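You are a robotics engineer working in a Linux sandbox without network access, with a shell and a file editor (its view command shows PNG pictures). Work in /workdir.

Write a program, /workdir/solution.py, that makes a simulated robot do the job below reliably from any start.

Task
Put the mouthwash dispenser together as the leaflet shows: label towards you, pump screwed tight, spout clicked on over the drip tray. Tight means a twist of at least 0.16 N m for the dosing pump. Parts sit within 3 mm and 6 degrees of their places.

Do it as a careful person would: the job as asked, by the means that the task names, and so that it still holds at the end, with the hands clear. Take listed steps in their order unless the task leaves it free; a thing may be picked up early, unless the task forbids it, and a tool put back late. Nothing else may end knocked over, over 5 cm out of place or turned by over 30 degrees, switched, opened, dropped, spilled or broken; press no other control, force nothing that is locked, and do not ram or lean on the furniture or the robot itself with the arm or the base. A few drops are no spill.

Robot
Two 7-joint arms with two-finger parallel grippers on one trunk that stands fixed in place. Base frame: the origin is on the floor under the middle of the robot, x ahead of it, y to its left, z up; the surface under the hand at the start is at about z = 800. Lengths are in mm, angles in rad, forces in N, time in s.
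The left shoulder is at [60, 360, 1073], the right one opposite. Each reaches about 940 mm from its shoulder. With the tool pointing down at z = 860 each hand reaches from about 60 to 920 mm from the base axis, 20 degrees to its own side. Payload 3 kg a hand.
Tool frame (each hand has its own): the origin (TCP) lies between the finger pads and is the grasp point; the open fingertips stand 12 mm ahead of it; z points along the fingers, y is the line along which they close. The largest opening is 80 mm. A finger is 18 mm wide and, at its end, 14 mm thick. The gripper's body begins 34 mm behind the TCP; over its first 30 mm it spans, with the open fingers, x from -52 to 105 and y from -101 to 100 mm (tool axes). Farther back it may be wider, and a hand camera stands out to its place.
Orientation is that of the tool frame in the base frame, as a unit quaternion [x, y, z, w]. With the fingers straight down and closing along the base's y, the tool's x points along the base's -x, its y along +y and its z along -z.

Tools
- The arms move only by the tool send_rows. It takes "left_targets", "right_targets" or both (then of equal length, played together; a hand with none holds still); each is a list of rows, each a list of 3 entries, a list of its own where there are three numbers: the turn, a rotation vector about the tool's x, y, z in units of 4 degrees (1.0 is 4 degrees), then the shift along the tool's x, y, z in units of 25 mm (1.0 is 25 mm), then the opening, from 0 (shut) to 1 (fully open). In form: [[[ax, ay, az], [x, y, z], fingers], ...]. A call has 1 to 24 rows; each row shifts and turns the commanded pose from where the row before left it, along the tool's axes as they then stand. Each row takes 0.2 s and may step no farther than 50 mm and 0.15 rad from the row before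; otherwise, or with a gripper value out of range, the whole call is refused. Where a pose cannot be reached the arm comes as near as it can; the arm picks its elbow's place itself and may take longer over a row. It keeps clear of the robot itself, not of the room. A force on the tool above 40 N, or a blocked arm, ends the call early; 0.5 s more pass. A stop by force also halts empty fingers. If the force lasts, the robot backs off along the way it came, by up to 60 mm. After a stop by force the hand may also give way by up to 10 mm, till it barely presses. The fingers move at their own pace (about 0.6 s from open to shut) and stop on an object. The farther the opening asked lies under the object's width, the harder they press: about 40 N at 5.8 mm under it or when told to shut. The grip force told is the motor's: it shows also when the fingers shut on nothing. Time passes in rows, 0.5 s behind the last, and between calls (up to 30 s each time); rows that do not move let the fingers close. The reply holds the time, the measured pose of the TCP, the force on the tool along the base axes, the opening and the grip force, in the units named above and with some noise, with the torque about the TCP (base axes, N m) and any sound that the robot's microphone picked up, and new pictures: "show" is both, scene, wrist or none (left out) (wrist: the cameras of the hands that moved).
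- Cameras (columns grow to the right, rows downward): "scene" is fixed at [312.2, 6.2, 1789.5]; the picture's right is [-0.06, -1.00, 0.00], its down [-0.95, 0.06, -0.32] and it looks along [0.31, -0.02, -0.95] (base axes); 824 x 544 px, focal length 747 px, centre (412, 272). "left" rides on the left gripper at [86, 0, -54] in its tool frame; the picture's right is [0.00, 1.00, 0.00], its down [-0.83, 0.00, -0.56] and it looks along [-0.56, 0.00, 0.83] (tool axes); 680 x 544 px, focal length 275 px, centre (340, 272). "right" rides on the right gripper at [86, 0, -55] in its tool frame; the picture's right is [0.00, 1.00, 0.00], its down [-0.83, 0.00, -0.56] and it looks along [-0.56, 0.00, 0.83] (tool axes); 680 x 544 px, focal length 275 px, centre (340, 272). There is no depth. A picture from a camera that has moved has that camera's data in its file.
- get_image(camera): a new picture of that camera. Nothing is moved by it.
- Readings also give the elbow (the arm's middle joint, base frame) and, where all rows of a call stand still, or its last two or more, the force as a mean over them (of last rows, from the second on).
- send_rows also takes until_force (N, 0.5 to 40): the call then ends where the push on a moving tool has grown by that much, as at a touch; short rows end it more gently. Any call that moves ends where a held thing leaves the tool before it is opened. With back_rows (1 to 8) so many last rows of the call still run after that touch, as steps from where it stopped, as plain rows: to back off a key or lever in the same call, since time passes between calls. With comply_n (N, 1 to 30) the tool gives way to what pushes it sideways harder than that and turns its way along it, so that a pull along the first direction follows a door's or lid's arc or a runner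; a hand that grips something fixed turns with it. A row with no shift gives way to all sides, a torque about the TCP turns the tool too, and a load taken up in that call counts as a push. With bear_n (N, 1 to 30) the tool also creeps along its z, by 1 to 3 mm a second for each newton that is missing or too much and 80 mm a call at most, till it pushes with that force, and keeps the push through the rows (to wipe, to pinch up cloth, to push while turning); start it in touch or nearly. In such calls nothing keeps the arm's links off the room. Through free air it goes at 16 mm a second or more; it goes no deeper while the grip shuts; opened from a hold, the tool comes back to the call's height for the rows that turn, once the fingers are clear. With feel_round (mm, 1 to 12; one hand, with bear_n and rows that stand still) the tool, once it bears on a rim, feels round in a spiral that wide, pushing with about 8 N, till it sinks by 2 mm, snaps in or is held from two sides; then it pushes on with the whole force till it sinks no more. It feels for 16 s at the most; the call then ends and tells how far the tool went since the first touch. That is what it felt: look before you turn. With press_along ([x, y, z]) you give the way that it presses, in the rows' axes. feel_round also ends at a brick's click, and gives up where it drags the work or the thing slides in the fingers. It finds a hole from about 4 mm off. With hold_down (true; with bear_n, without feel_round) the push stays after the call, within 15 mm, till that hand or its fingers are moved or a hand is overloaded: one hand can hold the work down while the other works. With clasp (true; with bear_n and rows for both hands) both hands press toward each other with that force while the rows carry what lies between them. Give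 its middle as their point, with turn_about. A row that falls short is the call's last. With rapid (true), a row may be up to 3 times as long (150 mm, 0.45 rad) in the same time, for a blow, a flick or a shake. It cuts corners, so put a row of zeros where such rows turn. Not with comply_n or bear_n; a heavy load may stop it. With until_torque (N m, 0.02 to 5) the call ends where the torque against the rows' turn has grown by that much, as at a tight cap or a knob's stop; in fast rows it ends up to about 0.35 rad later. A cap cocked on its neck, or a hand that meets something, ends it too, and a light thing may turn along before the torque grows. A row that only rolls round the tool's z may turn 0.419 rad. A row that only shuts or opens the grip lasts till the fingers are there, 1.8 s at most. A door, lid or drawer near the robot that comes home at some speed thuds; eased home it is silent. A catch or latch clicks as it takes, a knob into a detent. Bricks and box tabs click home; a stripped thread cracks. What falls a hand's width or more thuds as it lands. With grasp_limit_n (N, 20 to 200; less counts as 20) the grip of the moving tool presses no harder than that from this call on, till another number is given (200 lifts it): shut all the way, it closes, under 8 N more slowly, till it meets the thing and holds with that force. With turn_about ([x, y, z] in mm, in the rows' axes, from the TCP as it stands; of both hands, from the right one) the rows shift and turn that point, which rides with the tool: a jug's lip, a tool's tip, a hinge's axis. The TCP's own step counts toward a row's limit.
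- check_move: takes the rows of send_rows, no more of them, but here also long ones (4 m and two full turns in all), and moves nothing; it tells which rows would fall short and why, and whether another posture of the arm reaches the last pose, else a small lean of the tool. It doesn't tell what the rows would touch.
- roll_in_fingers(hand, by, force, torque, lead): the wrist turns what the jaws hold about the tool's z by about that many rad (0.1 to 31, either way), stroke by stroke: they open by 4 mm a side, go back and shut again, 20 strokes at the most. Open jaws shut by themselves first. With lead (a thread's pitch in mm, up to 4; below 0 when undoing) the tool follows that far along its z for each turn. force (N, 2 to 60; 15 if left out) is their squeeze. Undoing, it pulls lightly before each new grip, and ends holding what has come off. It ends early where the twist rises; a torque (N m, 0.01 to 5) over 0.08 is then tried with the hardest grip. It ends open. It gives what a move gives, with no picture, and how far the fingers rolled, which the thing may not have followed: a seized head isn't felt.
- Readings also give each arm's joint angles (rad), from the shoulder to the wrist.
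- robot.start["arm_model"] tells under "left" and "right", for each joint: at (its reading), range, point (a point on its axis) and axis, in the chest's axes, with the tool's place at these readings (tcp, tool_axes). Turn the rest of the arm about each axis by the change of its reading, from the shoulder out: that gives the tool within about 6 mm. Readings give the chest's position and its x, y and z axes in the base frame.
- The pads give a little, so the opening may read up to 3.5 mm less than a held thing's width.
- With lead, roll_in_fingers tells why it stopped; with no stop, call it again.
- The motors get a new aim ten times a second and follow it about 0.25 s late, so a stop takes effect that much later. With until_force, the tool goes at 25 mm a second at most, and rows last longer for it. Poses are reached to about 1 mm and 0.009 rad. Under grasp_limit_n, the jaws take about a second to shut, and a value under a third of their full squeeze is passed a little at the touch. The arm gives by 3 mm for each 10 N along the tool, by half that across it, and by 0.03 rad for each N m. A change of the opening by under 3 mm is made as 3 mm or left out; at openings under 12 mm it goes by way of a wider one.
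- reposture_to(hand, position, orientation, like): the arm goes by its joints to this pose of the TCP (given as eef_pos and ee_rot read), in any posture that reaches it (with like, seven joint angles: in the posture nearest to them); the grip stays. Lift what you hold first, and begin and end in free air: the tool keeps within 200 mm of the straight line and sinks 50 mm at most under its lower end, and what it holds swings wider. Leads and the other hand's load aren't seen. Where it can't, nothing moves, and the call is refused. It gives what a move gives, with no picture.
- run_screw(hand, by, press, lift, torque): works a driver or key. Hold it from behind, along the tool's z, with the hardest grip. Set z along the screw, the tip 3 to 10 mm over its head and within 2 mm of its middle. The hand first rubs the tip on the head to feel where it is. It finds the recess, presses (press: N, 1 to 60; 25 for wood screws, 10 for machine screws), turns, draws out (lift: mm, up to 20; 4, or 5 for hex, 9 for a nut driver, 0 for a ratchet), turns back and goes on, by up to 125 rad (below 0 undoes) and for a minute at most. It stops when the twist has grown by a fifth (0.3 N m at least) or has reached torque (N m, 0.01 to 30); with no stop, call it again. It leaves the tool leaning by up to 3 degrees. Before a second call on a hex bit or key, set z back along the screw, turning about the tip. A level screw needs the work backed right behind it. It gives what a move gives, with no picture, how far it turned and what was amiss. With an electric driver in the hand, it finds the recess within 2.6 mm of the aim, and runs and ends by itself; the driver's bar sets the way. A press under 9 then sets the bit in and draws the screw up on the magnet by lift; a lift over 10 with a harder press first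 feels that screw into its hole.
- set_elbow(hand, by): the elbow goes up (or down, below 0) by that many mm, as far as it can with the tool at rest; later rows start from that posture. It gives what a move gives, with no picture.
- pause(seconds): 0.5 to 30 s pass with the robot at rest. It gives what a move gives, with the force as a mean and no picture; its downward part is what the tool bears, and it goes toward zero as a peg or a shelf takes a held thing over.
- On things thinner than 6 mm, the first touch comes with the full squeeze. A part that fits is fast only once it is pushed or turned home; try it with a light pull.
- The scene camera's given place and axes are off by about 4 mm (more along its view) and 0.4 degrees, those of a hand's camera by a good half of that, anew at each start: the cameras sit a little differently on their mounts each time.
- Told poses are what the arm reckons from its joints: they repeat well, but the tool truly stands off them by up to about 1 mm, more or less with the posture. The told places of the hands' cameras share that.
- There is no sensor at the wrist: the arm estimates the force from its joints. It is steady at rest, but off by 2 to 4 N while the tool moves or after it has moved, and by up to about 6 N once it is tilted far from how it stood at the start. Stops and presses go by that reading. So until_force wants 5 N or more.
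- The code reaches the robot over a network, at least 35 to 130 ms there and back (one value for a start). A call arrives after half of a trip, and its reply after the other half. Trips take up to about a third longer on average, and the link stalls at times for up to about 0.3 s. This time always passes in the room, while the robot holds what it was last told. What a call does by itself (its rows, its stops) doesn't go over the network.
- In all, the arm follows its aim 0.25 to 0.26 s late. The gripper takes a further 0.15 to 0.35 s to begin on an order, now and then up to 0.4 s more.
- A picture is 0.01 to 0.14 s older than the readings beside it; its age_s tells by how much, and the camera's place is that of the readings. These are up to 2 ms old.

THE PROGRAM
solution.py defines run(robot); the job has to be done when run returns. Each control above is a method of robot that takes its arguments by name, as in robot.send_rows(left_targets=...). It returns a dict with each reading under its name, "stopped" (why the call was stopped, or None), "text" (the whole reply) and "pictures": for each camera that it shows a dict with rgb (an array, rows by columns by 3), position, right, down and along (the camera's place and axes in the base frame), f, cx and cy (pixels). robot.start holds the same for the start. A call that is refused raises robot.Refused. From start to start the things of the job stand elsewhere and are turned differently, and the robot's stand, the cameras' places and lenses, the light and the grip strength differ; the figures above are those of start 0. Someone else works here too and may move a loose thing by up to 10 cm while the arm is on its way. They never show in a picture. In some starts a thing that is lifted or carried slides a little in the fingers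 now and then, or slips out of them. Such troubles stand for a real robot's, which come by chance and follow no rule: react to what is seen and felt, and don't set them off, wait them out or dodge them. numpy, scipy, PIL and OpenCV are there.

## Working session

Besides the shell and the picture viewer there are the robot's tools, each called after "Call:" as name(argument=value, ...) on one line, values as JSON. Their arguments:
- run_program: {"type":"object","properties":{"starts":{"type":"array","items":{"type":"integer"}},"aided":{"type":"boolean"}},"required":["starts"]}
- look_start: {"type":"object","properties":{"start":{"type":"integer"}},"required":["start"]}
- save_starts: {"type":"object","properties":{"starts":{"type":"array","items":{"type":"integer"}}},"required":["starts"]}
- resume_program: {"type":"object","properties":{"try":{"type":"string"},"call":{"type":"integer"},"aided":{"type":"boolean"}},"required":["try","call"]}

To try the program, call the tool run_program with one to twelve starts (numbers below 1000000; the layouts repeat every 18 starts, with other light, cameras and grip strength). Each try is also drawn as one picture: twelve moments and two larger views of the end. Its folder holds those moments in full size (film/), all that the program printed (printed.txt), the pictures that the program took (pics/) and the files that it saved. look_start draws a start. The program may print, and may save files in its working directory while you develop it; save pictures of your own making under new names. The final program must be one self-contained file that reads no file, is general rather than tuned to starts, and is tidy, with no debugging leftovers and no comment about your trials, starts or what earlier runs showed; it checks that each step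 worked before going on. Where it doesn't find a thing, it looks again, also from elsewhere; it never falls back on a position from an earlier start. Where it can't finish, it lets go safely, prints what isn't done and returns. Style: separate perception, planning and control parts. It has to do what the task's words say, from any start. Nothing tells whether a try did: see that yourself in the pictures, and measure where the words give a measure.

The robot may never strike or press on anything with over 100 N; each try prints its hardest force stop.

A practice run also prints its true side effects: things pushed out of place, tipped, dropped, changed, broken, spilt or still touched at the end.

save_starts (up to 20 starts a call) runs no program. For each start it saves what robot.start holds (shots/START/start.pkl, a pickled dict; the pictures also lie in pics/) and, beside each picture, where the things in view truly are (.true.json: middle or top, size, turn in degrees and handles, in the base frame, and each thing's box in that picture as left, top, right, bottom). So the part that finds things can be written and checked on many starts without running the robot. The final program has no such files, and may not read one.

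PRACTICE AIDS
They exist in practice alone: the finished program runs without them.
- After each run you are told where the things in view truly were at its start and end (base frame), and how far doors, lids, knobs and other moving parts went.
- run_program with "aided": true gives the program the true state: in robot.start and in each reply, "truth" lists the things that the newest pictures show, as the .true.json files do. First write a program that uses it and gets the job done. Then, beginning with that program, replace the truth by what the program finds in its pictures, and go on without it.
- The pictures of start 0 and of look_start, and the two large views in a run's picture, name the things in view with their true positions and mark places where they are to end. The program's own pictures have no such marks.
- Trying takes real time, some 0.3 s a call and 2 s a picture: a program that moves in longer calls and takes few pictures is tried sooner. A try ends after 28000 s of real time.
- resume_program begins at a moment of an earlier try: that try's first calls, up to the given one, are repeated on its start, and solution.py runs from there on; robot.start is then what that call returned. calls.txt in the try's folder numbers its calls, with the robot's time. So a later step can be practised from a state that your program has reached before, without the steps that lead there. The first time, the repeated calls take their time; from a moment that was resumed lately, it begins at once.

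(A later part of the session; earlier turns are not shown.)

```bash
cd /workdir; cat src/d_scene.py
```

```text
# ======================================================================================
# Perception: what is where
# ======================================================================================

TABLE_HEIGHT = 800.0
WORK_AREA = np.array([270, 430])     # half sizes, round the board's middle
SPARE_SPOTS = [(-215, -110), (-215, 110), (-45, 205)]
CERTAIN, CONVINCING, DOUBTFUL = 0.65, 0.45, 0.33   # agreements: no need to search on, found, and gone if under

# How far a fit may move a thing: mm along x, y, z and rad about them. IN_JAWS is in the tool's axes.
LOOSE = (6, 6, 5, 0.2, 0.2, 0.2)
LEVEL = (6, 6, 0.4, 0.006, 0.006, 0.1)
IN_JAWS = (4, 1.5, 4, 0.1, 0.15, 0.1)
SNUG = (0.4, 0.4, 0.4, 0.015, 0.015, 0.015)
SEATED = (0.25, 0.25, 0.25, 0.004, 0.004, 0.01)

# How a thing may have moved in the jaws, the likeliest first: turns (degrees about the tool's axes) and a shift.
SLIDES = [(lattice((0, 10, 0), 2.5), 7), (lattice((9, 3, 9), 3), 2), (lattice((0, 60, 0), 5), 20)]


def mosaic(maps, unseen=0.0):
    """The weighted mean of (map, weight) pairs from several views."""
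    values, weights = np.array(maps).transpose(1, 0, 2, 3)
    return (np.sum(values * weights, 0) + 0.04 * unseen) / (np.sum(weights, 0) + 0.04)


def canonical(kind, T):
    """Of the poses that look the same, a round thing's with its y level and a square one's with the least yaw."""
    if kind.symmetry == 0 and tilt_of(T) > 30 * DEG:
        across = unit(np.cross(Z, T[:3, 2]))
        return pose(T[:3, 3], np.c_[np.cross(across, T[:3, 2]), across, T[:3, 2]])
    return T


@dataclass
class Sighting:
    pose: np.ndarray
    agreement: float
    weight: float         # grows with the length of the edges that agree


class Scene:
    """Where the things of the job are, kept up to date from every new view."""

    def __init__(self):
        self.poses = {}                # a thing that is held or was never seen has none
        self.missing = {kind: [] for kind in (STAND, *PARTS)}   # things to be found, with the views since they went
        self.seated = {}               # for each part that is in its seat, its pose in the frame of what it sits on
        self.faces = np.zeros((4, 2))  # for each side of the bottle: how much of it looked pale, and how much was seen

    @property
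    def board(self):
        return self.poses[BOARD]

    def obstacles(self, *but):
        boxes = SURROUNDINGS.at(self.board)
        for kind, T in self.poses.items():
            if kind not in but:
                boxes += kind.boxes.at(T)
        return boxes

    def covers(self, but):
        return [(HOLDER if kind is BOARD else kind.shape, T) for kind, T in self.poses.items() if kind is not but]

    def floor(self, places):
        on_board = (np.abs(carry(inverse(self.board), places)[..., :2]) < BOARD_HALF).all(-1)
        return self.board[2, 3] + BOARD_TOP * on_board

    def clearest(self, kind, T, views, count=4):
        """The views that would show the most of a thing at this pose."""
        shown = [view.edges(kind.shape, T, self.covers(kind)).lengths.sum() for view in views]
        return [views[k] for k in np.argsort(shown)[::-1][:count] if shown[k] > 60]

    def find_board(self, views):
        ground = level_grid((700, 0), (450, 650), 5.0, TABLE_HEIGHT + BOARD_TOP)
        flat = mosaic([from_above(view, BOARD.colour, ground) for view in views], unseen=0.5)
        response, yaws = likeness(flat, blob_filter(footprint(BOARD, 5.0), 2), np.arange(-60, 61, 4) * DEG)
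        guesses = []
        for cell in peaks(response, ground, 2):
            poses = [upright((*ground[cell][:2], TABLE_HEIGHT), yaws[cell] + a * DEG) for a in range(-4, 5)]
            guesses += search(BOARD.shape, poses, lattice((25, 25, 0), 5), views, grain=3, count=1)
        if not guesses:
            return False
        T, score = best_fit(BOARD, guesses, views, (10, 10, 3, 0.003, 0.003, 0.05))
        if score > 0.25:
            self.poses[BOARD] = T
        return BOARD in self.poses

    def calibrate(self, views):
        """Finds how the cameras are turned on the hands, from views of the board and the stand from many sides."""
        leeway = (10, 10, 3, 0.002, 0.002, 0.05)
        board = fit(BOARD.shape, self.board, views, leeway, spreads=(6, 4, 3, 2))
        stand = upright(self.poses[STAND][:3, 3], yaw_of(self.poses[STAND]))
        stand = search(STAND.shape, [stand], lattice((4, 4, 4), 1.0), views, count=1)[0]
        self.poses[BOARD], self.poses[STAND] = fit_with_lenses((BOARD.shape, STAND.shape), (board, stand), views, leeway)

    def proposals(self, kind, views):
        """Places in the work area that look like the thing from above, the likeliest first."""
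        cell = 1.0 if kind.slots else 2.0
        lying = resting(kind, kind.rests[0], self.board[:3, 3], self.board[2, 3] + BOARD_TOP)
        height = carry(lying, kind.slots[0][0] if kind.slots else kind.shape.middle)[2]
        ground = level_grid(self.board[:2, 3], WORK_AREA, cell, height)
        maps = [from_above(view, kind.colour, ground, self.covers(kind)) for view in views]
        image, yaws = footprint(kind, cell), np.arange(0, 360 / max(kind.symmetry, 1), 8) * DEG
        if kind.colour == "pale":
            outline, slack = contrast(image, 2), np.ones((int(14 / cell),) * 2)
            outline /= np.abs(outline).sum()
            yaws = yaws[yaws < np.pi] if kind.slots else yaws
            response = mosaic([(cv2.dilate(likeness(np.tanh(contrast(flat, 2) / 0.04) * (seen > 0), outline, yaws)[0],
                                           slack), seen) for flat, seen in maps])
            response = cv2.GaussianBlur(response, (0, 0), 3 / cell)
        else:
            response = likeness(mosaic(maps), blob_filter(image, 6), yaws)[0]
        probes = np.tile(np.eye(4), (60 * 90, 1, 1))
        probes[:, :3, 3] = cv2.resize(ground, (60, 90)).reshape(-1, 3)
        probes[:, 2, 3] = self.board[2, 3] + 22
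        free = Boxes.spanning((-np.ones(3), np.ones(3))).at(probes).gap(self.obstacles(kind), 2) > 1
        response *= cv2.resize(free.reshape(90, 60).astype(np.float32), response.shape[::-1]) ** 2
        return [ground[cell] for cell in peaks(response, ground, 4)]

    def oddness(self, kind, T):
        """By how many mm a thing in this pose would be sunk into the table or hover over everything."""
        corners = carry(T, kind.shape.corners)
        hover = kind.boxes.at(T).gap(self.obstacles(kind))[0]
        return max(np.max(self.floor(corners) - corners[:, 2]), hover, 0)

    def examine(self, kind, place, rest, views):
        """The best pose for a thing that lies near a place in about this way."""
        yaws = np.arange(0, 360 / max(kind.symmetry * (abs(rest[2, 2]) > 0.9), 1), 10) * DEG
        poses = [resting(kind, turn(Z * yaw) @ rest, place, self.floor(place)) for yaw in yaws]
        views, covers = self.clearest(kind, poses[0], views), self.covers(kind)
        if not views:
            return Sighting(poses[0], 0.0, 0.0)
        guesses = []
        tilts = [np.zeros(3)] + [turn(Z * a * DEG) @ X * 12 * DEG for a in range(0, 360, 45)]
        reach = 0.45 * kind.shape.radius + 9
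        for T in search(kind.shape, poses, lattice((reach, reach, 0), 3), views, covers, grain=2, count=2, distinct=20):
            tilted = [nudged(T, np.r_[0, 0, 0, tilt + Z * a * DEG], kind.shape.middle)
                      for tilt in tilts for a in (-4, 4)]
            guesses += [T, *search(kind.shape, tilted, lattice((6, 6, 4), 2) * (1, 1, 2), views, covers, count=1)]
        T, score = best_fit(kind, guesses, views, LOOSE, covers)
        score -= 0.04 * max(self.oddness(kind, T) - 3, 0)
        length = np.mean([view.edges(kind.shape, T, covers).spans.sum() for view in views])
        return Sighting(T, score, (score - DOUBTFUL) * length)

    def find(self, kind):
        """Searches the views for a missing thing, lying in the usual way or any other; tells whether it is found."""
        views = self.missing[kind][-8:]
        places, sightings = self.proposals(kind, views), []
        for rests, place in itertools.product((kind.rests[:1], kind.rests[1:]), places):
            if all(sighting.agreement < CERTAIN for sighting in sightings):
                sightings += [self.examine(kind, place, rest, views) for rest in rests]
        sightings = [sighting for sighting in sightings if sighting.agreement > CONVINCING + 0.1 * (len(views) < 2)]
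        if not sightings:
            return False
        self.put(kind, max(sightings, key=lambda sighting: sighting.weight).pose)
        if kind is BOTTLE:
            self.faces[:] = 0
            for view in views:
                self.read_label(view)
        return True

    def put(self, kind, T):
        """Notes a thing's pose, and with it those of the parts that sit on it."""
        self.poses[kind] = canonical(kind, T)
        self.missing.pop(kind, None)
        for part, on_parent in self.seated.items():
            if SEATS[part][0] is kind:
                self.put(part, T @ on_parent)

    def lose(self, kind, views=()):
        """Marks a thing as missing; its last pose is still kept clear of."""
        self.missing[kind] = list(views)
        self.seated.pop(kind, None)

    def observe(self, view):
        for views in self.missing.values():
            views.append(view)
        for kind in (STAND, *PARTS):
            if kind in self.poses and kind not in self.missing:
                self.track(kind, view)
        if BOTTLE in self.poses and BOTTLE not in self.missing:
            self.read_label(view)

    def shown(self, kind, view):
        """The share of a thing's edges that a view shows from near by."""
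        T, eye = self.poses[kind], view.camera[:3, 3]
        if np.linalg.norm(carry(T, kind.shape.middle) - eye) > 280:
            return 0.0
        facing = kind.shape.showing(carry(inverse(T), eye))
        return len(view.edges(kind.shape, T, self.covers(kind)).points) / max(len(facing), 1)

    def track(self, kind, view):
        """Refines a thing's pose by a new view, or notices that it has gone."""
        fixed = kind is STAND or kind in self.seated
        if self.shown(kind, view) < (0.25 if fixed else 0.6):
            return
        T, score = refit(kind, self.poses[kind], view, *((SEATED, LEVEL) if fixed else (SNUG, LOOSE)),
                         self.covers(kind))
        if score >= DOUBTFUL:
            if kind not in self.seated or np.linalg.norm(T[:3, 3] - self.poses[kind][:3, 3]) < 2:
                self.put(kind, T)
        elif kind not in self.seated:
            self.lose(kind, [view])
            self.find(kind)

    def in_jaws(self, kind, expected, view):
        """A held thing's pose in the tool frame, or None if the view doesn't show it there."""
        axes, covers = view.tool[:3, :3], self.covers(kind)
        T, score = refit(kind, view.tool @ expected, view, SNUG, IN_JAWS, covers, axes)
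        for turns, reach in SLIDES:
            if score < CERTAIN:
                poses = [view.tool @ pose(rot=turn(vector * DEG)) @ inverse(view.tool) @ T for vector in turns]
                shifts = lattice((reach, 0, reach), max(reach / 8, 1), axes)
                guesses = search(kind.shape, poses, shifts, [view], covers, 0.7, 3, 4.0)
                rival = best_fit(kind, guesses, [view], IN_JAWS, covers, axes)
                if rival[1] > score + 0.06:
                    T, score = rival
        return inverse(view.tool) @ T if score > DOUBTFUL else None

    def read_label(self, view):
        """Notes which sides of the bottle look pale, and turns its pose so that the label is on its -x side."""
        for k in range(4):
            T = self.poses[BOTTLE] @ upright((0, 0, 0), k * np.pi / 2)
            points = carry(T, LABEL)
            facing = np.dot(unit(points.mean(0) - view.camera[:3, 3]), T[:3, 0])
            columns, rows = view.project(points[view.sees(points, self.covers(BOTTLE))])[0].round().astype(int).T
            if facing > 0.25:
                self.faces[k] += facing * np.array([np.sum(view.features[rows, columns, 1] > -0.25), len(rows)])
        k = self.label_side()
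        if k:
            self.poses[BOTTLE] = self.poses[BOTTLE] @ upright((0, 0, 0), k * np.pi / 2)
            self.faces = np.roll(self.faces, -k, axis=0)

    def label_side(self):
        """The side of the bottle that carries the label, or None while that is unclear."""
        pale, seen = self.faces.T
        share = np.where(seen > 4, pale / np.maximum(seen, 1), np.nan)
        labelled, bare = np.flatnonzero(share > 0.5), np.flatnonzero(share < 0.25)
        if len(labelled) == 1:
            return labelled[0]
        return 6 - bare.sum() if len(bare) == 3 else None

    def seats(self, kind):
        """The poses in which a part may be set into the dispenser; the pump's are before it is screwed down."""
        parent, offset = SEATS[kind]
        place, yaw = carry(self.poses[parent], offset), yaw_of(self.poses[STAND])
        if kind is GRATE:
            yaw += wrap(yaw_of(self.poses[TRAY]) - yaw, np.pi / 2)
        turns = {TRAY: range(0, 360, 90), PUMP: range(0, 360, 15), SPOUT: [-90]}.get(kind, [0])
        return [upright(place + Z * THREAD_LENGTH * (kind is PUMP), yaw + a * DEG) for a in turns]

    def off_seat(self, kind, T):
        """How far a pose is from the part's seat: sideways, upwards, and the angle."""
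        seat = min(self.seats(kind), key=lambda seat: apart(seat, T)[1])
        offset = carry(T, kind.shape.middle) - carry(seat, kind.shape.middle)
        return np.linalg.norm(offset[:2]), offset[2], apart(seat, T)[1] if kind.symmetry else tilt_of(T)

    def accept(self, kind, sunk=0.0):
        """Counts a part as seated from now on, this far under where it is set in."""
        seat = min(self.seats(kind), key=lambda seat: apart(seat, self.poses[kind])[1])
        if kind is SPOUT:
            seat = upright(seat[:3, 3], yaw_of(self.poses[kind]))
        self.seated[kind] = inverse(self.poses[SEATS[kind][0]]) @ shifted(seat, -Z * sunk)

    def spare_places(self, kind):
        """Poses in which a part could be left lying in the usual way, well clear of everything."""
        obstacles, poses = self.obstacles(kind), []
        for spot in SPARE_SPOTS:
            place = carry(self.board, (*spot, 0))
            poses += [resting(kind, turn(Z * a * DEG) @ kind.rests[0], place, self.floor(place))
                      for a in range(0, 360, 30)]
        lifted = np.array([shifted(T, Z * 30) for T in poses])
        return [T for T, low, high in zip(poses, kind.boxes.at(np.array(poses)).gap(obstacles),
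                                          kind.boxes.at(lifted).gap(obstacles)) if low > -1.5 and high > 24]
```

```bash
cd /workdir; cat src/e_planning.py src/f_control.py
```

```text
# ======================================================================================
# Planning: reach, grips, destinations and routes
# ======================================================================================

DOWN = np.diag([-1.0, 1.0, -1.0])
ROW_SHIFT, ROW_TURN = 32.0, 0.14
JAW_ROOM = 10.0           # how much wider than a thing the jaws stand on their way to it
MOST_LEAN = 66 * DEG
REGRIP_COST = 9.0


def pointing_down(position, yaw=0.0, lean=0.0):
    """A tool pose; a positive lean turns the fingers towards the camera's side."""
    return pose(position, turn(Z * yaw) @ turn(Y * lean) @ DOWN)


def drawn_back(T, distance):
    return T @ pose((0, 0, -distance))


def heading(T):
    """The turn of a tool about the vertical, whatever its lean."""
    return np.arctan2(-T[..., 1, 0] - T[..., 0, 1], T[..., 1, 1] - T[..., 0, 0])


class Arm:
    """An arm's kinematics, from the robot's own model of it."""

    def __init__(self, hand, start):
        model = start["arm_model"][hand]
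        chest = pose(start["chest position"], np.array(start["chest axes"], float).T)
        self.hand, self.side = hand, 1 if hand == "left" else -1
        self.at, self.limits = np.array(model["at"], float), np.array(model["range"], float)
        self.limits[3, 0] = 0.65  # an elbow straighter than this is at full stretch
        self.points, self.axes = carry(chest, model["point"]), unit(model["axis"]) @ chest[:3, :3].T
        self.tool = chest @ pose(model["tcp"], Rotation.from_matrix(np.array(model["tool_axes"]).T).as_matrix())
        self.home = pointing_down((self.points[0, 0] + 330, self.points[0, 1] * 1.1, 1100), -self.side * 30 * DEG)

    def forward(self, angles):
        """Tool poses, joint points and joint axes for rows of joint angles."""
        T, points, axes = np.tile(np.eye(4), (len(angles), 1, 1)), [], []
        for point, axis, change in zip(self.points, self.axes, (angles - self.at).T):
            points.append(T[:, :3, :3] @ point + T[:, :3, 3])
            axes.append(T[:, :3, :3] @ axis)
            joint = np.tile(np.eye(4), (len(angles), 1, 1))
            joint[:, :3, :3] = Rotation.from_rotvec(change[:, None] * axis).as_matrix()
            joint[:, :3, 3] = point - joint[:, :3, :3] @ point
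            T = T @ joint
        return T @ self.tool, np.stack(points, 1), np.stack(axes, 1)

    def bearing(self, T):
        offset = T[..., :2, 3] - self.points[0, :2]
        return np.arctan2(offset[..., 1], offset[..., 0])

    def plain_heading(self, T, last_joint):
        """The heading, in whole turns, that a tool pointing straight down at this place would have."""
        return (heading(self.tool) + self.bearing(T) - self.bearing(self.tool)
                + np.sign(self.axes[6, 2]) * (last_joint - self.at[6]))

    def winding(self, T, last_joint):
        """The tool's heading counted in whole turns, as the last joint makes it."""
        plain = self.plain_heading(T, last_joint)
        return plain + wrap(heading(T) - plain)

    def solve(self, tools):
        """Joint angles with the elbow up for tool poses, and which of these poses they reach."""
        angles = np.tile([0, 0.3, 0, 1.8, 0, 1.0, self.limits[6].mean()], (len(tools), 1))
        angles[:, 0] = np.sign(self.axes[0, 2]) * self.bearing(tools)
        angles[:, 6] += np.sign(self.axes[6, 2]) * wrap(heading(tools) - self.plain_heading(tools, angles[:, 6]))
        for _ in range(22):
            reached, points, axes = self.forward(angles)
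            miss = np.c_[(tools[:, :3, 3] - reached[:, :3, 3]) / 400,
                         turn_vector(tools[:, :3, :3] @ reached[:, :3, :3].transpose(0, 2, 1))]
            rates = np.concatenate([np.cross(axes, reached[:, None, :3, 3] - points) / 400, axes], 2)
            drift = np.zeros_like(angles)
            drift[:, 2] = -0.5 * angles[:, 2]
            spread = rates.transpose(0, 2, 1)
            step = drift + (rates @ np.linalg.solve(spread @ rates + 1e-3 * np.eye(6),
                                                    miss[..., None] - spread @ drift[..., None]))[..., 0]
            step *= np.minimum(1, 0.4 / (np.abs(step).max(1, keepdims=True) + 1e-9))
            angles = np.clip(angles + step, *self.limits.T)
        return angles, np.abs(miss).max(1) < 0.005

    def strain(self, tools, obstacles):
        """The cost of holding the tool at these poses; endless where the arm can't or would touch something."""
        if not len(tools):
            return np.zeros(0)
        angles, reached = self.solve(tools)
        room = np.minimum(angles - self.limits[:, 0], self.limits[:, 1] - angles)
        _, points, axes = self.forward(angles)
        wrist, forearm, across = points[:, 5], points[:, 3] - points[:, 5], axes[:, 5]
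        centres = np.stack([wrist + share * forearm + side * across
                            for share, side in ((0, 0), (0, 75), (0, -75), (0.3, 55), (0.3, -55), (0.6, 0))], 1)
        links = Boxes(centres, np.tile(np.eye(3), (*centres.shape[:2], 1, 1)), np.full((6, 3), 52.0))
        fine = reached & (room.min(1) > 0.1) & (links.gap(obstacles) > 8)
        return np.where(fine, np.sum((np.maximum(0.4 - room, 0) / 0.2) ** 2, 1), np.inf)


@dataclass(eq=False)
class Grip:
    tool: np.ndarray      # the tool's pose in the thing's frame
    width: float
    cost: float = 0.0
    seats: bool = True    # whether it is firm enough to seat the thing with

    @property
    def opening(self):
        return min(self.width + JAW_ROOM, FULL_OPENING)


def pinches(spots, yaws, leans, width, cost=0.0, frame=np.eye(4)):
    """Grips from above whose fingertips reach down to the given spots, at each yaw and lean (degrees)."""
    grips = []
    for spot, yaw, lean in itertools.product(spots, np.array(yaws) * DEG, np.array(leans) * DEG):
        fingertip_depth = 12 * np.cos(lean) + 9 * abs(np.sin(lean))
        grips.append(Grip(frame @ pointing_down(spot + fingertip_depth * Z, yaw, lean), width, cost + abs(lean)))
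    return grips


def make_grips():
    square, both = (0, 90, 180, 270), (0, 180)
    slight, wide = (0, -12, 12, -24, 24), (0, -12, 12, -24, 24, -36, 36, -48, 48)

    tray = pinches([(0, 0, 10)], square, wide, 55.5)
    for yaw in square:
        tray += pinches([(0, 26.4, 8)], both, slight, 3, 4, upright((0, 0, 0), yaw * DEG))

    grate = pinches([(20.9, 0, 8.8)], (90, 270), wide, 2.6) + pinches([(20.9, 0, 8.8)], both, wide, 24, 4)

    bottle = [Grip(pointing_down((0, 0, 84 - 24 * (lean / 90) ** 2), yaw * DEG, lean * DEG), 51.5)
              for yaw in square for lean in range(-90, 91, 15)]
    bottle += pinches([(0, 0, 98)], range(0, 360, 30), (0, -20, 20), 26.5, 2)

    pump = [Grip(drawn_back(pointing_down((0, 0, 96.5), (half_turn + roll) * DEG, sign * slant * DEG), back), 35.4,
                 abs(roll) / 10 + (sign > 0) * 0.5 + (back - 2) / 4)
            for half_turn, sign in ((0, -1), (180, 1)) for slant in range(30, 121, 10)
            for roll, back in ((0, 2), (0, 7), (12, 7), (-12, 7))]
    for roll in (0, -15, 15):
        lying = pose(rot=tipped(Z, roll) @ tipped(Y, -90))
        for half_turn, sign in ((0, 1), (180, -1)):
            pump += pinches([(72, 0, -7)], [half_turn], sign * np.array([20, 5, -10, -25, -40]), 16.2, 5, lying)
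        pump += pinches([(40, 0, -5), (22, 0, -4)], both, wide, 5.2, 8, lying)

    fan = [half_turn + yaw for half_turn in both for yaw in (0, -19, 19, -38, 38)]
    spout = pinches([(0, 0, 5)], fan, slight, 29.5) + pinches([(0, 0, 10)], fan, wide, 29.5, 1)
    for grip in spout:
        grip.cost += 2 * abs(grip.tool[0, 1])
    spout += pinches([(32, 0, 9), (45, 0, 10), (58, 0, 10.5)], both, wide, 10.2, 6)
    for grip in pump + spout:
        grip.seats = grip.width > 20
    return {TRAY: tray, GRATE: grate, BOTTLE: bottle, PUMP: pump, SPOUT: spout}


GRIPS = make_grips()


def visit_cost(arm, tools, openings, obstacles):
    """The cost of bringing the open hand to each of these poses and away again; endless where it can't be."""
    lean = np.arccos(np.clip(-tools[:, 2, 2], -1, 1))
    cost = np.where(lean < MOST_LEAN, (lean / (32 * DEG)) ** 2, np.inf)
    for back in (0, 12, 25, 45, 70):
        for opening in np.unique(openings):
            k = np.flatnonzero(np.isfinite(cost) & (openings == opening))
            there = drawn_back(tools[k], back)
            body = HAND_BOXES.at(there).gap(obstacles)
            fingers = finger_boxes(opening).at(there).gap(obstacles)
            crowding = (np.maximum(14 - body, 0) / 6) ** 2 + (np.maximum(4 - fingers, 0) / 2.5) ** 2
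            cost[k] += np.where((body > 3.5) & (fingers > 0.9), crowding / (1 + back / 10), np.inf)
    for back in (0, 70):
        k = np.flatnonzero(np.isfinite(cost))
        cost[k] += arm.strain(drawn_back(tools[k], back), obstacles) / (1 + back / 70)
    return cost


def cost_table(arm, places, grips, obstacles):
    """The cost of each grip (columns) on a thing at each place (rows)."""
    if not len(places) or not grips:
        return np.full((len(places), len(grips)), np.inf)
    tools = np.array(places)[:, None] @ np.array([grip.tool for grip in grips])
    openings = np.tile([grip.opening for grip in grips], len(places))
    return visit_cost(arm, tools.reshape(-1, 4, 4), openings, obstacles).reshape(len(places), len(grips))


@dataclass(eq=False)
class Hold:
    arm: Arm
    grip: Grip
    tool: np.ndarray      # the tool's pose in the thing's frame before the jaws shut
    opening: float
    cost: float


# Tighter and skewed ways onto a grip, as (turn of the tool, jaw room); a light thing lines up as the jaws shut.
MAKESHIFTS = [(np.eye(4), 6.0)] + [
    (pose(rot=tipped(X, cant) @ tipped(Z, skew)), JAW_ROOM + 4)
    for cant, skew in ((0, 20), (0, -20), (14, 0), (-14, 0), (14, 14), (14, -14), (-14, 14), (-14, -14))]


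def holds_on(kind, T, arms, obstacles, thorough=True):
    """The holds with which a thing can be taken where it lies."""
    def tried(ways, penalty):
        trials = [(grip, grip.tool @ skew, min(grip.width + room, FULL_OPENING))
                  for grip in GRIPS[kind] for skew, room in ways]
        _, tools, openings = map(np.array, zip(*trials))
        return [Hold(arm, *trial, trial[0].cost + cost + penalty) for arm in arms
                for trial, cost in zip(trials, visit_cost(arm, T @ tools, openings, obstacles)) if np.isfinite(cost)]

    holds = tried([(np.eye(4), JAW_ROOM)], 0)
    if thorough and min((hold.cost for hold in holds), default=np.inf) > REGRIP_COST:
        holds += tried(MAKESHIFTS, 6)
    return sorted(holds, key=lambda hold: hold.cost)


@dataclass
class Transfer:
    hold: Hold
    goal: np.ndarray
    seating: bool         # whether the goal is the seat, or a place to take a new grip at
    cost: float


def transfers(kind, holds, seats, spare_places, arms, obstacles):
    """Ways to get a thing onto its seat, the cheapest first; some begin by setting it down for a new grip."""
    def onward(places, extra, seating):
        found = []
        for arm in arms:
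            own = [hold for hold in holds if hold.arm is arm and (hold.grip.seats or not seating)][:60]
            table = cost_table(arm, places, [hold.grip for hold in own], obstacles) + np.reshape(extra, (-1, 1))
            found += [Transfer(hold, places[k], seating, hold.cost + column[k]) for hold, column in zip(own, table.T)
                      for k in np.argsort(column)[:3] if np.isfinite(column[k])]
        return found

    options = onward(seats, np.zeros(len(seats)), True)
    if min((option.cost for option in options), default=np.inf) > REGRIP_COST:
        places, grips = spare_places(), [grip for grip in GRIPS[kind] if grip.seats and grip.cost < 1.5]
        at_places = np.hstack([cost_table(arm, places, grips, obstacles) for arm in arms])
        at_seat = np.hstack([cost_table(arm, seats, grips, obstacles) for arm in arms]).min(0)
        to_go = (at_places + at_seat + np.tile([grip.cost for grip in grips], len(arms))).min(1, initial=np.inf)
        options += onward(places, np.minimum(to_go, 2 * REGRIP_COST) + REGRIP_COST, False)
    return sorted(options, key=lambda option: option.cost)


def vantages(arm, eye, target, distance, yaw, lean, boxes, obstacles):
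    """Tool poses from which the camera has the target in clear view, the nearest to the yaw and lean first."""
    sight = eye + distance * tipped(Y, -20) @ Z
    changes = np.array(list(itertools.product(range(-180, 180, 15), range(-30, 31, 10)))) * DEG - (0, lean)
    tools = np.array([pointing_down(target, yaw + a, lean + b) @ pose(-sight) for a, b in changes])
    cost = arm.strain(tools, obstacles) + np.sum((changes / (20 * DEG, 15 * DEG)) ** 2, 1)
    cost[boxes.at(tools).gap(obstacles) < 20] = np.inf
    return [(cost[k], tools[k]) for k in np.argsort(cost)[:6] if np.isfinite(cost[k])]


def sweep(A, B, heading_change=None, shift=ROW_SHIFT):
    """Poses one row apart from A (left out) to B; the heading changes the short way unless told otherwise."""
    def lean_of(T):
        return turn_vector(turn_between(-Z, T[:3, 2]))

    if heading_change is None:
        heading_change = wrap(heading(B) - heading(A))
    lean, lean_change = lean_of(A), lean_of(B) - lean_of(A)
    angle = np.hypot(np.linalg.norm(lean_change), heading_change) * 1.2
    count = int(max(np.linalg.norm(B[:3, 3] - A[:3, 3]) / shift, angle / ROW_TURN)) + 1
    shares = np.arange(1, count + 1)[:, None] / count
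    poses = np.tile(np.eye(4), (count, 1, 1))
    poses[:, :3, 3] = A[:3, 3] + shares * (B[:3, 3] - A[:3, 3])
    poses[:, :3, :3] = (Rotation.from_rotvec(lean + shares * lean_change)
                        * Rotation.from_rotvec(Z * (heading(A) + shares * heading_change))).as_matrix() @ DOWN
    return poses


def routes(arm, start, last_joint, goal, boxes, obstacles):
    """Clear ways to a tool pose, the best first; each is a list of legs, (pose to go to, change of heading)."""
    change = arm.winding(goal, arm.solve(goal[None])[0][0, 6]) - arm.winding(start, last_joint)
    ways = []
    for leave, arrive in itertools.product((0, 70), repeat=2):
        a, b = drawn_back(start, leave), drawn_back(goal, arrive)
        ways.append([a, a, b, b, goal])
        for rise, near, far in itertools.product((0, 25, 50, 90, 140), (0, 90), (0, 90)):
            top = max(a[2, 3], b[2, 3]) + rise
            ways.append([a, shifted(a, (-near, 0, top - a[2, 3])), shifted(b, (-far, 0, top - b[2, 3])), b, goal])
    lengths = [sum(apart(a, b)[0] for a, b in zip([start, *way], way)) for way in ways]
    end_gaps = boxes.at(np.array([start, goal])).gap(obstacles)
    found = []
    for k in np.argsort(lengths):
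        if len(found) >= 3 and lengths[k] > min(cost for cost, _ in found):
            break
        steps = [(a, b, angle) for a, b, angle in zip([start, *ways[k]], ways[k], (0, 0, change, 0, 0))
                 if apart(a, b)[0] > 0.01 or angle]
        poses = np.concatenate([start[None], *(sweep(*step, shift=8) for step in steps)])
        gaps = boxes.at(poses).gap(obstacles)
        from_ends = np.linalg.norm(poses[:, None, :3, 3] - (start[:3, 3], goal[:3, 3]), axis=2)
        needed = np.minimum(4, (end_gaps - 1.5 + 0.04 * from_ends).min(1))
        wanted = np.minimum(20, (end_gaps + 0.5 * from_ends).min(1))
        if (gaps >= needed).all() and np.isfinite(arm.strain(poses[from_ends.min(1) > 20][::4], obstacles)).all():
            shortfall = np.maximum(wanted - gaps, 0)
            found.append((lengths[k] + 20 * shortfall.max() + shortfall.sum(), [step[1:] for step in steps]))
    return [legs for _, legs in sorted(found, key=lambda item: item[0])]


# ======================================================================================
# Control: one hand's moves, grip and looks
# ======================================================================================

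TURN_UNIT, SHIFT_UNIT, MOST_ROWS = 4 * DEG, 25.0, 24
TOUCH = 6.0               # N
STIFFNESS = 1.6           # N for each mm that the hand is told to go into something


class Setback(Exception):
    """A step didn't work out. The scene is looked at again and the step is planned anew."""


class Hand:
    def __init__(self, robot, name):
        self.robot, self.name, self.reply = robot, name, robot.start
        self.arm = Arm(name, robot.start)
        self.lens = Lens(inverse(self.tool) @ camera_pose(robot.start["pictures"][name]))
        self.opening = FULL_OPENING
        self.emptied = False  # whether what the jaws held has left them

    def reading(self, what):
        return np.array(self.reply[f"{self.name}_{what}"], float)

    @property
    def tool(self):
        return pose(self.reading("eef_pos"), Rotation.from_quat(self.reading("ee_rot")).as_matrix())

    @property
    def width(self):
        return float(self.reading("gripper_width"))

    @property
    def boxes(self):
        return HAND_BOXES + finger_boxes(max(self.width, self.opening))

    def rows(self, poses):
        steps = [inverse(A) @ B for A, B in zip([self.tool, *poses], poses)]
        return [[(turn_vector(step[:3, :3]) / TURN_UNIT).tolist(), (step[:3, 3] / SHIFT_UNIT).tolist(),
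                 self.opening / FULL_OPENING] for step in steps]

    def send(self, poses, **options):
        """Plays one row for each pose; tells why the hand was stopped, or None."""
        rows = self.rows(poses)
        for first in range(0, len(rows), MOST_ROWS):
            self.reply = self.robot.send_rows(**{f"{self.name}_targets": rows[first:first + MOST_ROWS]}, **options)
            if self.reply["stopped"]:
                self.emptied |= "left the tool" in self.reply["stopped"]
                break
        return self.reply["stopped"]

    def reaches(self, poses):
        """Whether the robot says that the hand can follow these poses."""
        sample = [poses[k] for k in np.unique(np.linspace(0, len(poses) - 1, MOST_ROWS).round().astype(int))]
        return "fall short" not in self.robot.check_move(**{f"{self.name}_targets": self.rows(sample)})["text"]

    def path(self, legs, shift=ROW_SHIFT):
        """The poses of a route's rows, with a halt at the end of each leg."""
        poses = [self.tool]
        for goal, heading_change in legs:
            poses += [*sweep(poses[-1], goal, heading_change, shift), goal]
        return poses[1:]

    def follow(self, poses):
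        stopped = self.send(poses)
        if stopped:
            raise Setback(f"the {self.name} hand was stopped: {stopped}")
        distance, angle = apart(self.tool, poses[-1])
        if distance > 5 or angle > 3 * DEG:
            raise Setback(f"the {self.name} hand fell short by {distance:.0f} mm")

    def move(self, goal, shift=12.0):
        self.follow(self.path([(goal, None)], shift))

    def settle(self, goal):
        """Makes up for what a move has left of the way."""
        for _ in range(3):
            distance, angle = apart(self.tool, goal)
            if distance < 0.25 and angle < 0.3 * DEG:
                break
            self.move(goal)

    def feel(self, goal, shift=4.0, force=TOUCH):
        """Moves slowly towards the goal till it touches something; an early touch has to be felt twice."""
        left = np.inf
        while self.send(self.path([(goal, None)], shift), until_force=force) and not self.emptied:
            left, before = apart(self.tool, goal)[0], left
            if left < 5 or left > before - 1.5:
                return True
        return False

    def feel_round(self, width):
        """Bears down and feels round in a spiral for the opening under what it holds."""
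        down = self.tool[:3, :3].T @ -Z
        self.send([self.tool] * 2, bear_n=8, feel_round=width, press_along=down.tolist())

    def press(self, most):
        """Pushes straight down, harder and harder, till something snaps; tells whether it did."""
        snapped, pushed = False, 0.0
        while not snapped and self.reading("ft_force")[2] < most and pushed < 1.5 * most / STIFFNESS:
            step = 2.5 if self.reading("ft_force")[2] < 12 else 1.2
            stopped = self.send([shifted(self.tool, -Z * step)] * 3)
            snapped, pushed = "heard" in self.reply, pushed + step
            if stopped:
                return snapped
        self.send(self.path([(shifted(self.tool, Z * max(self.reading("ft_force")[2], 0) / STIFFNESS), None)], 5))
        return snapped

    def screw(self, turns, torque):
        """Rolls what is between the jaws clockwise; tells whether the twist rose to the torque."""
        self.reply = self.robot.roll_in_fingers(hand=self.name, by=turns * 2 * np.pi, force=15, torque=torque,
                                                lead=THREAD_PITCH)
        self.opening = self.width
        return "torque asked for" in (self.reply["stopped"] or "")

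    def jaws(self, opening):
        self.opening = float(np.clip(opening, 0, FULL_OPENING))
        self.send([self.tool])
        self.emptied = False

    def view(self):
        view = View(self.reply["pictures"][self.name], self.reading("eef_pos"), self.width, self.lens)
        if self.lens.quality < 0.75 and self.width > FULL_OPENING - 1:
            self.lens.calibrate(view, self.width)
        return view

    def look(self):
        self.send([self.tool], show="wrist")
        return self.view()
```

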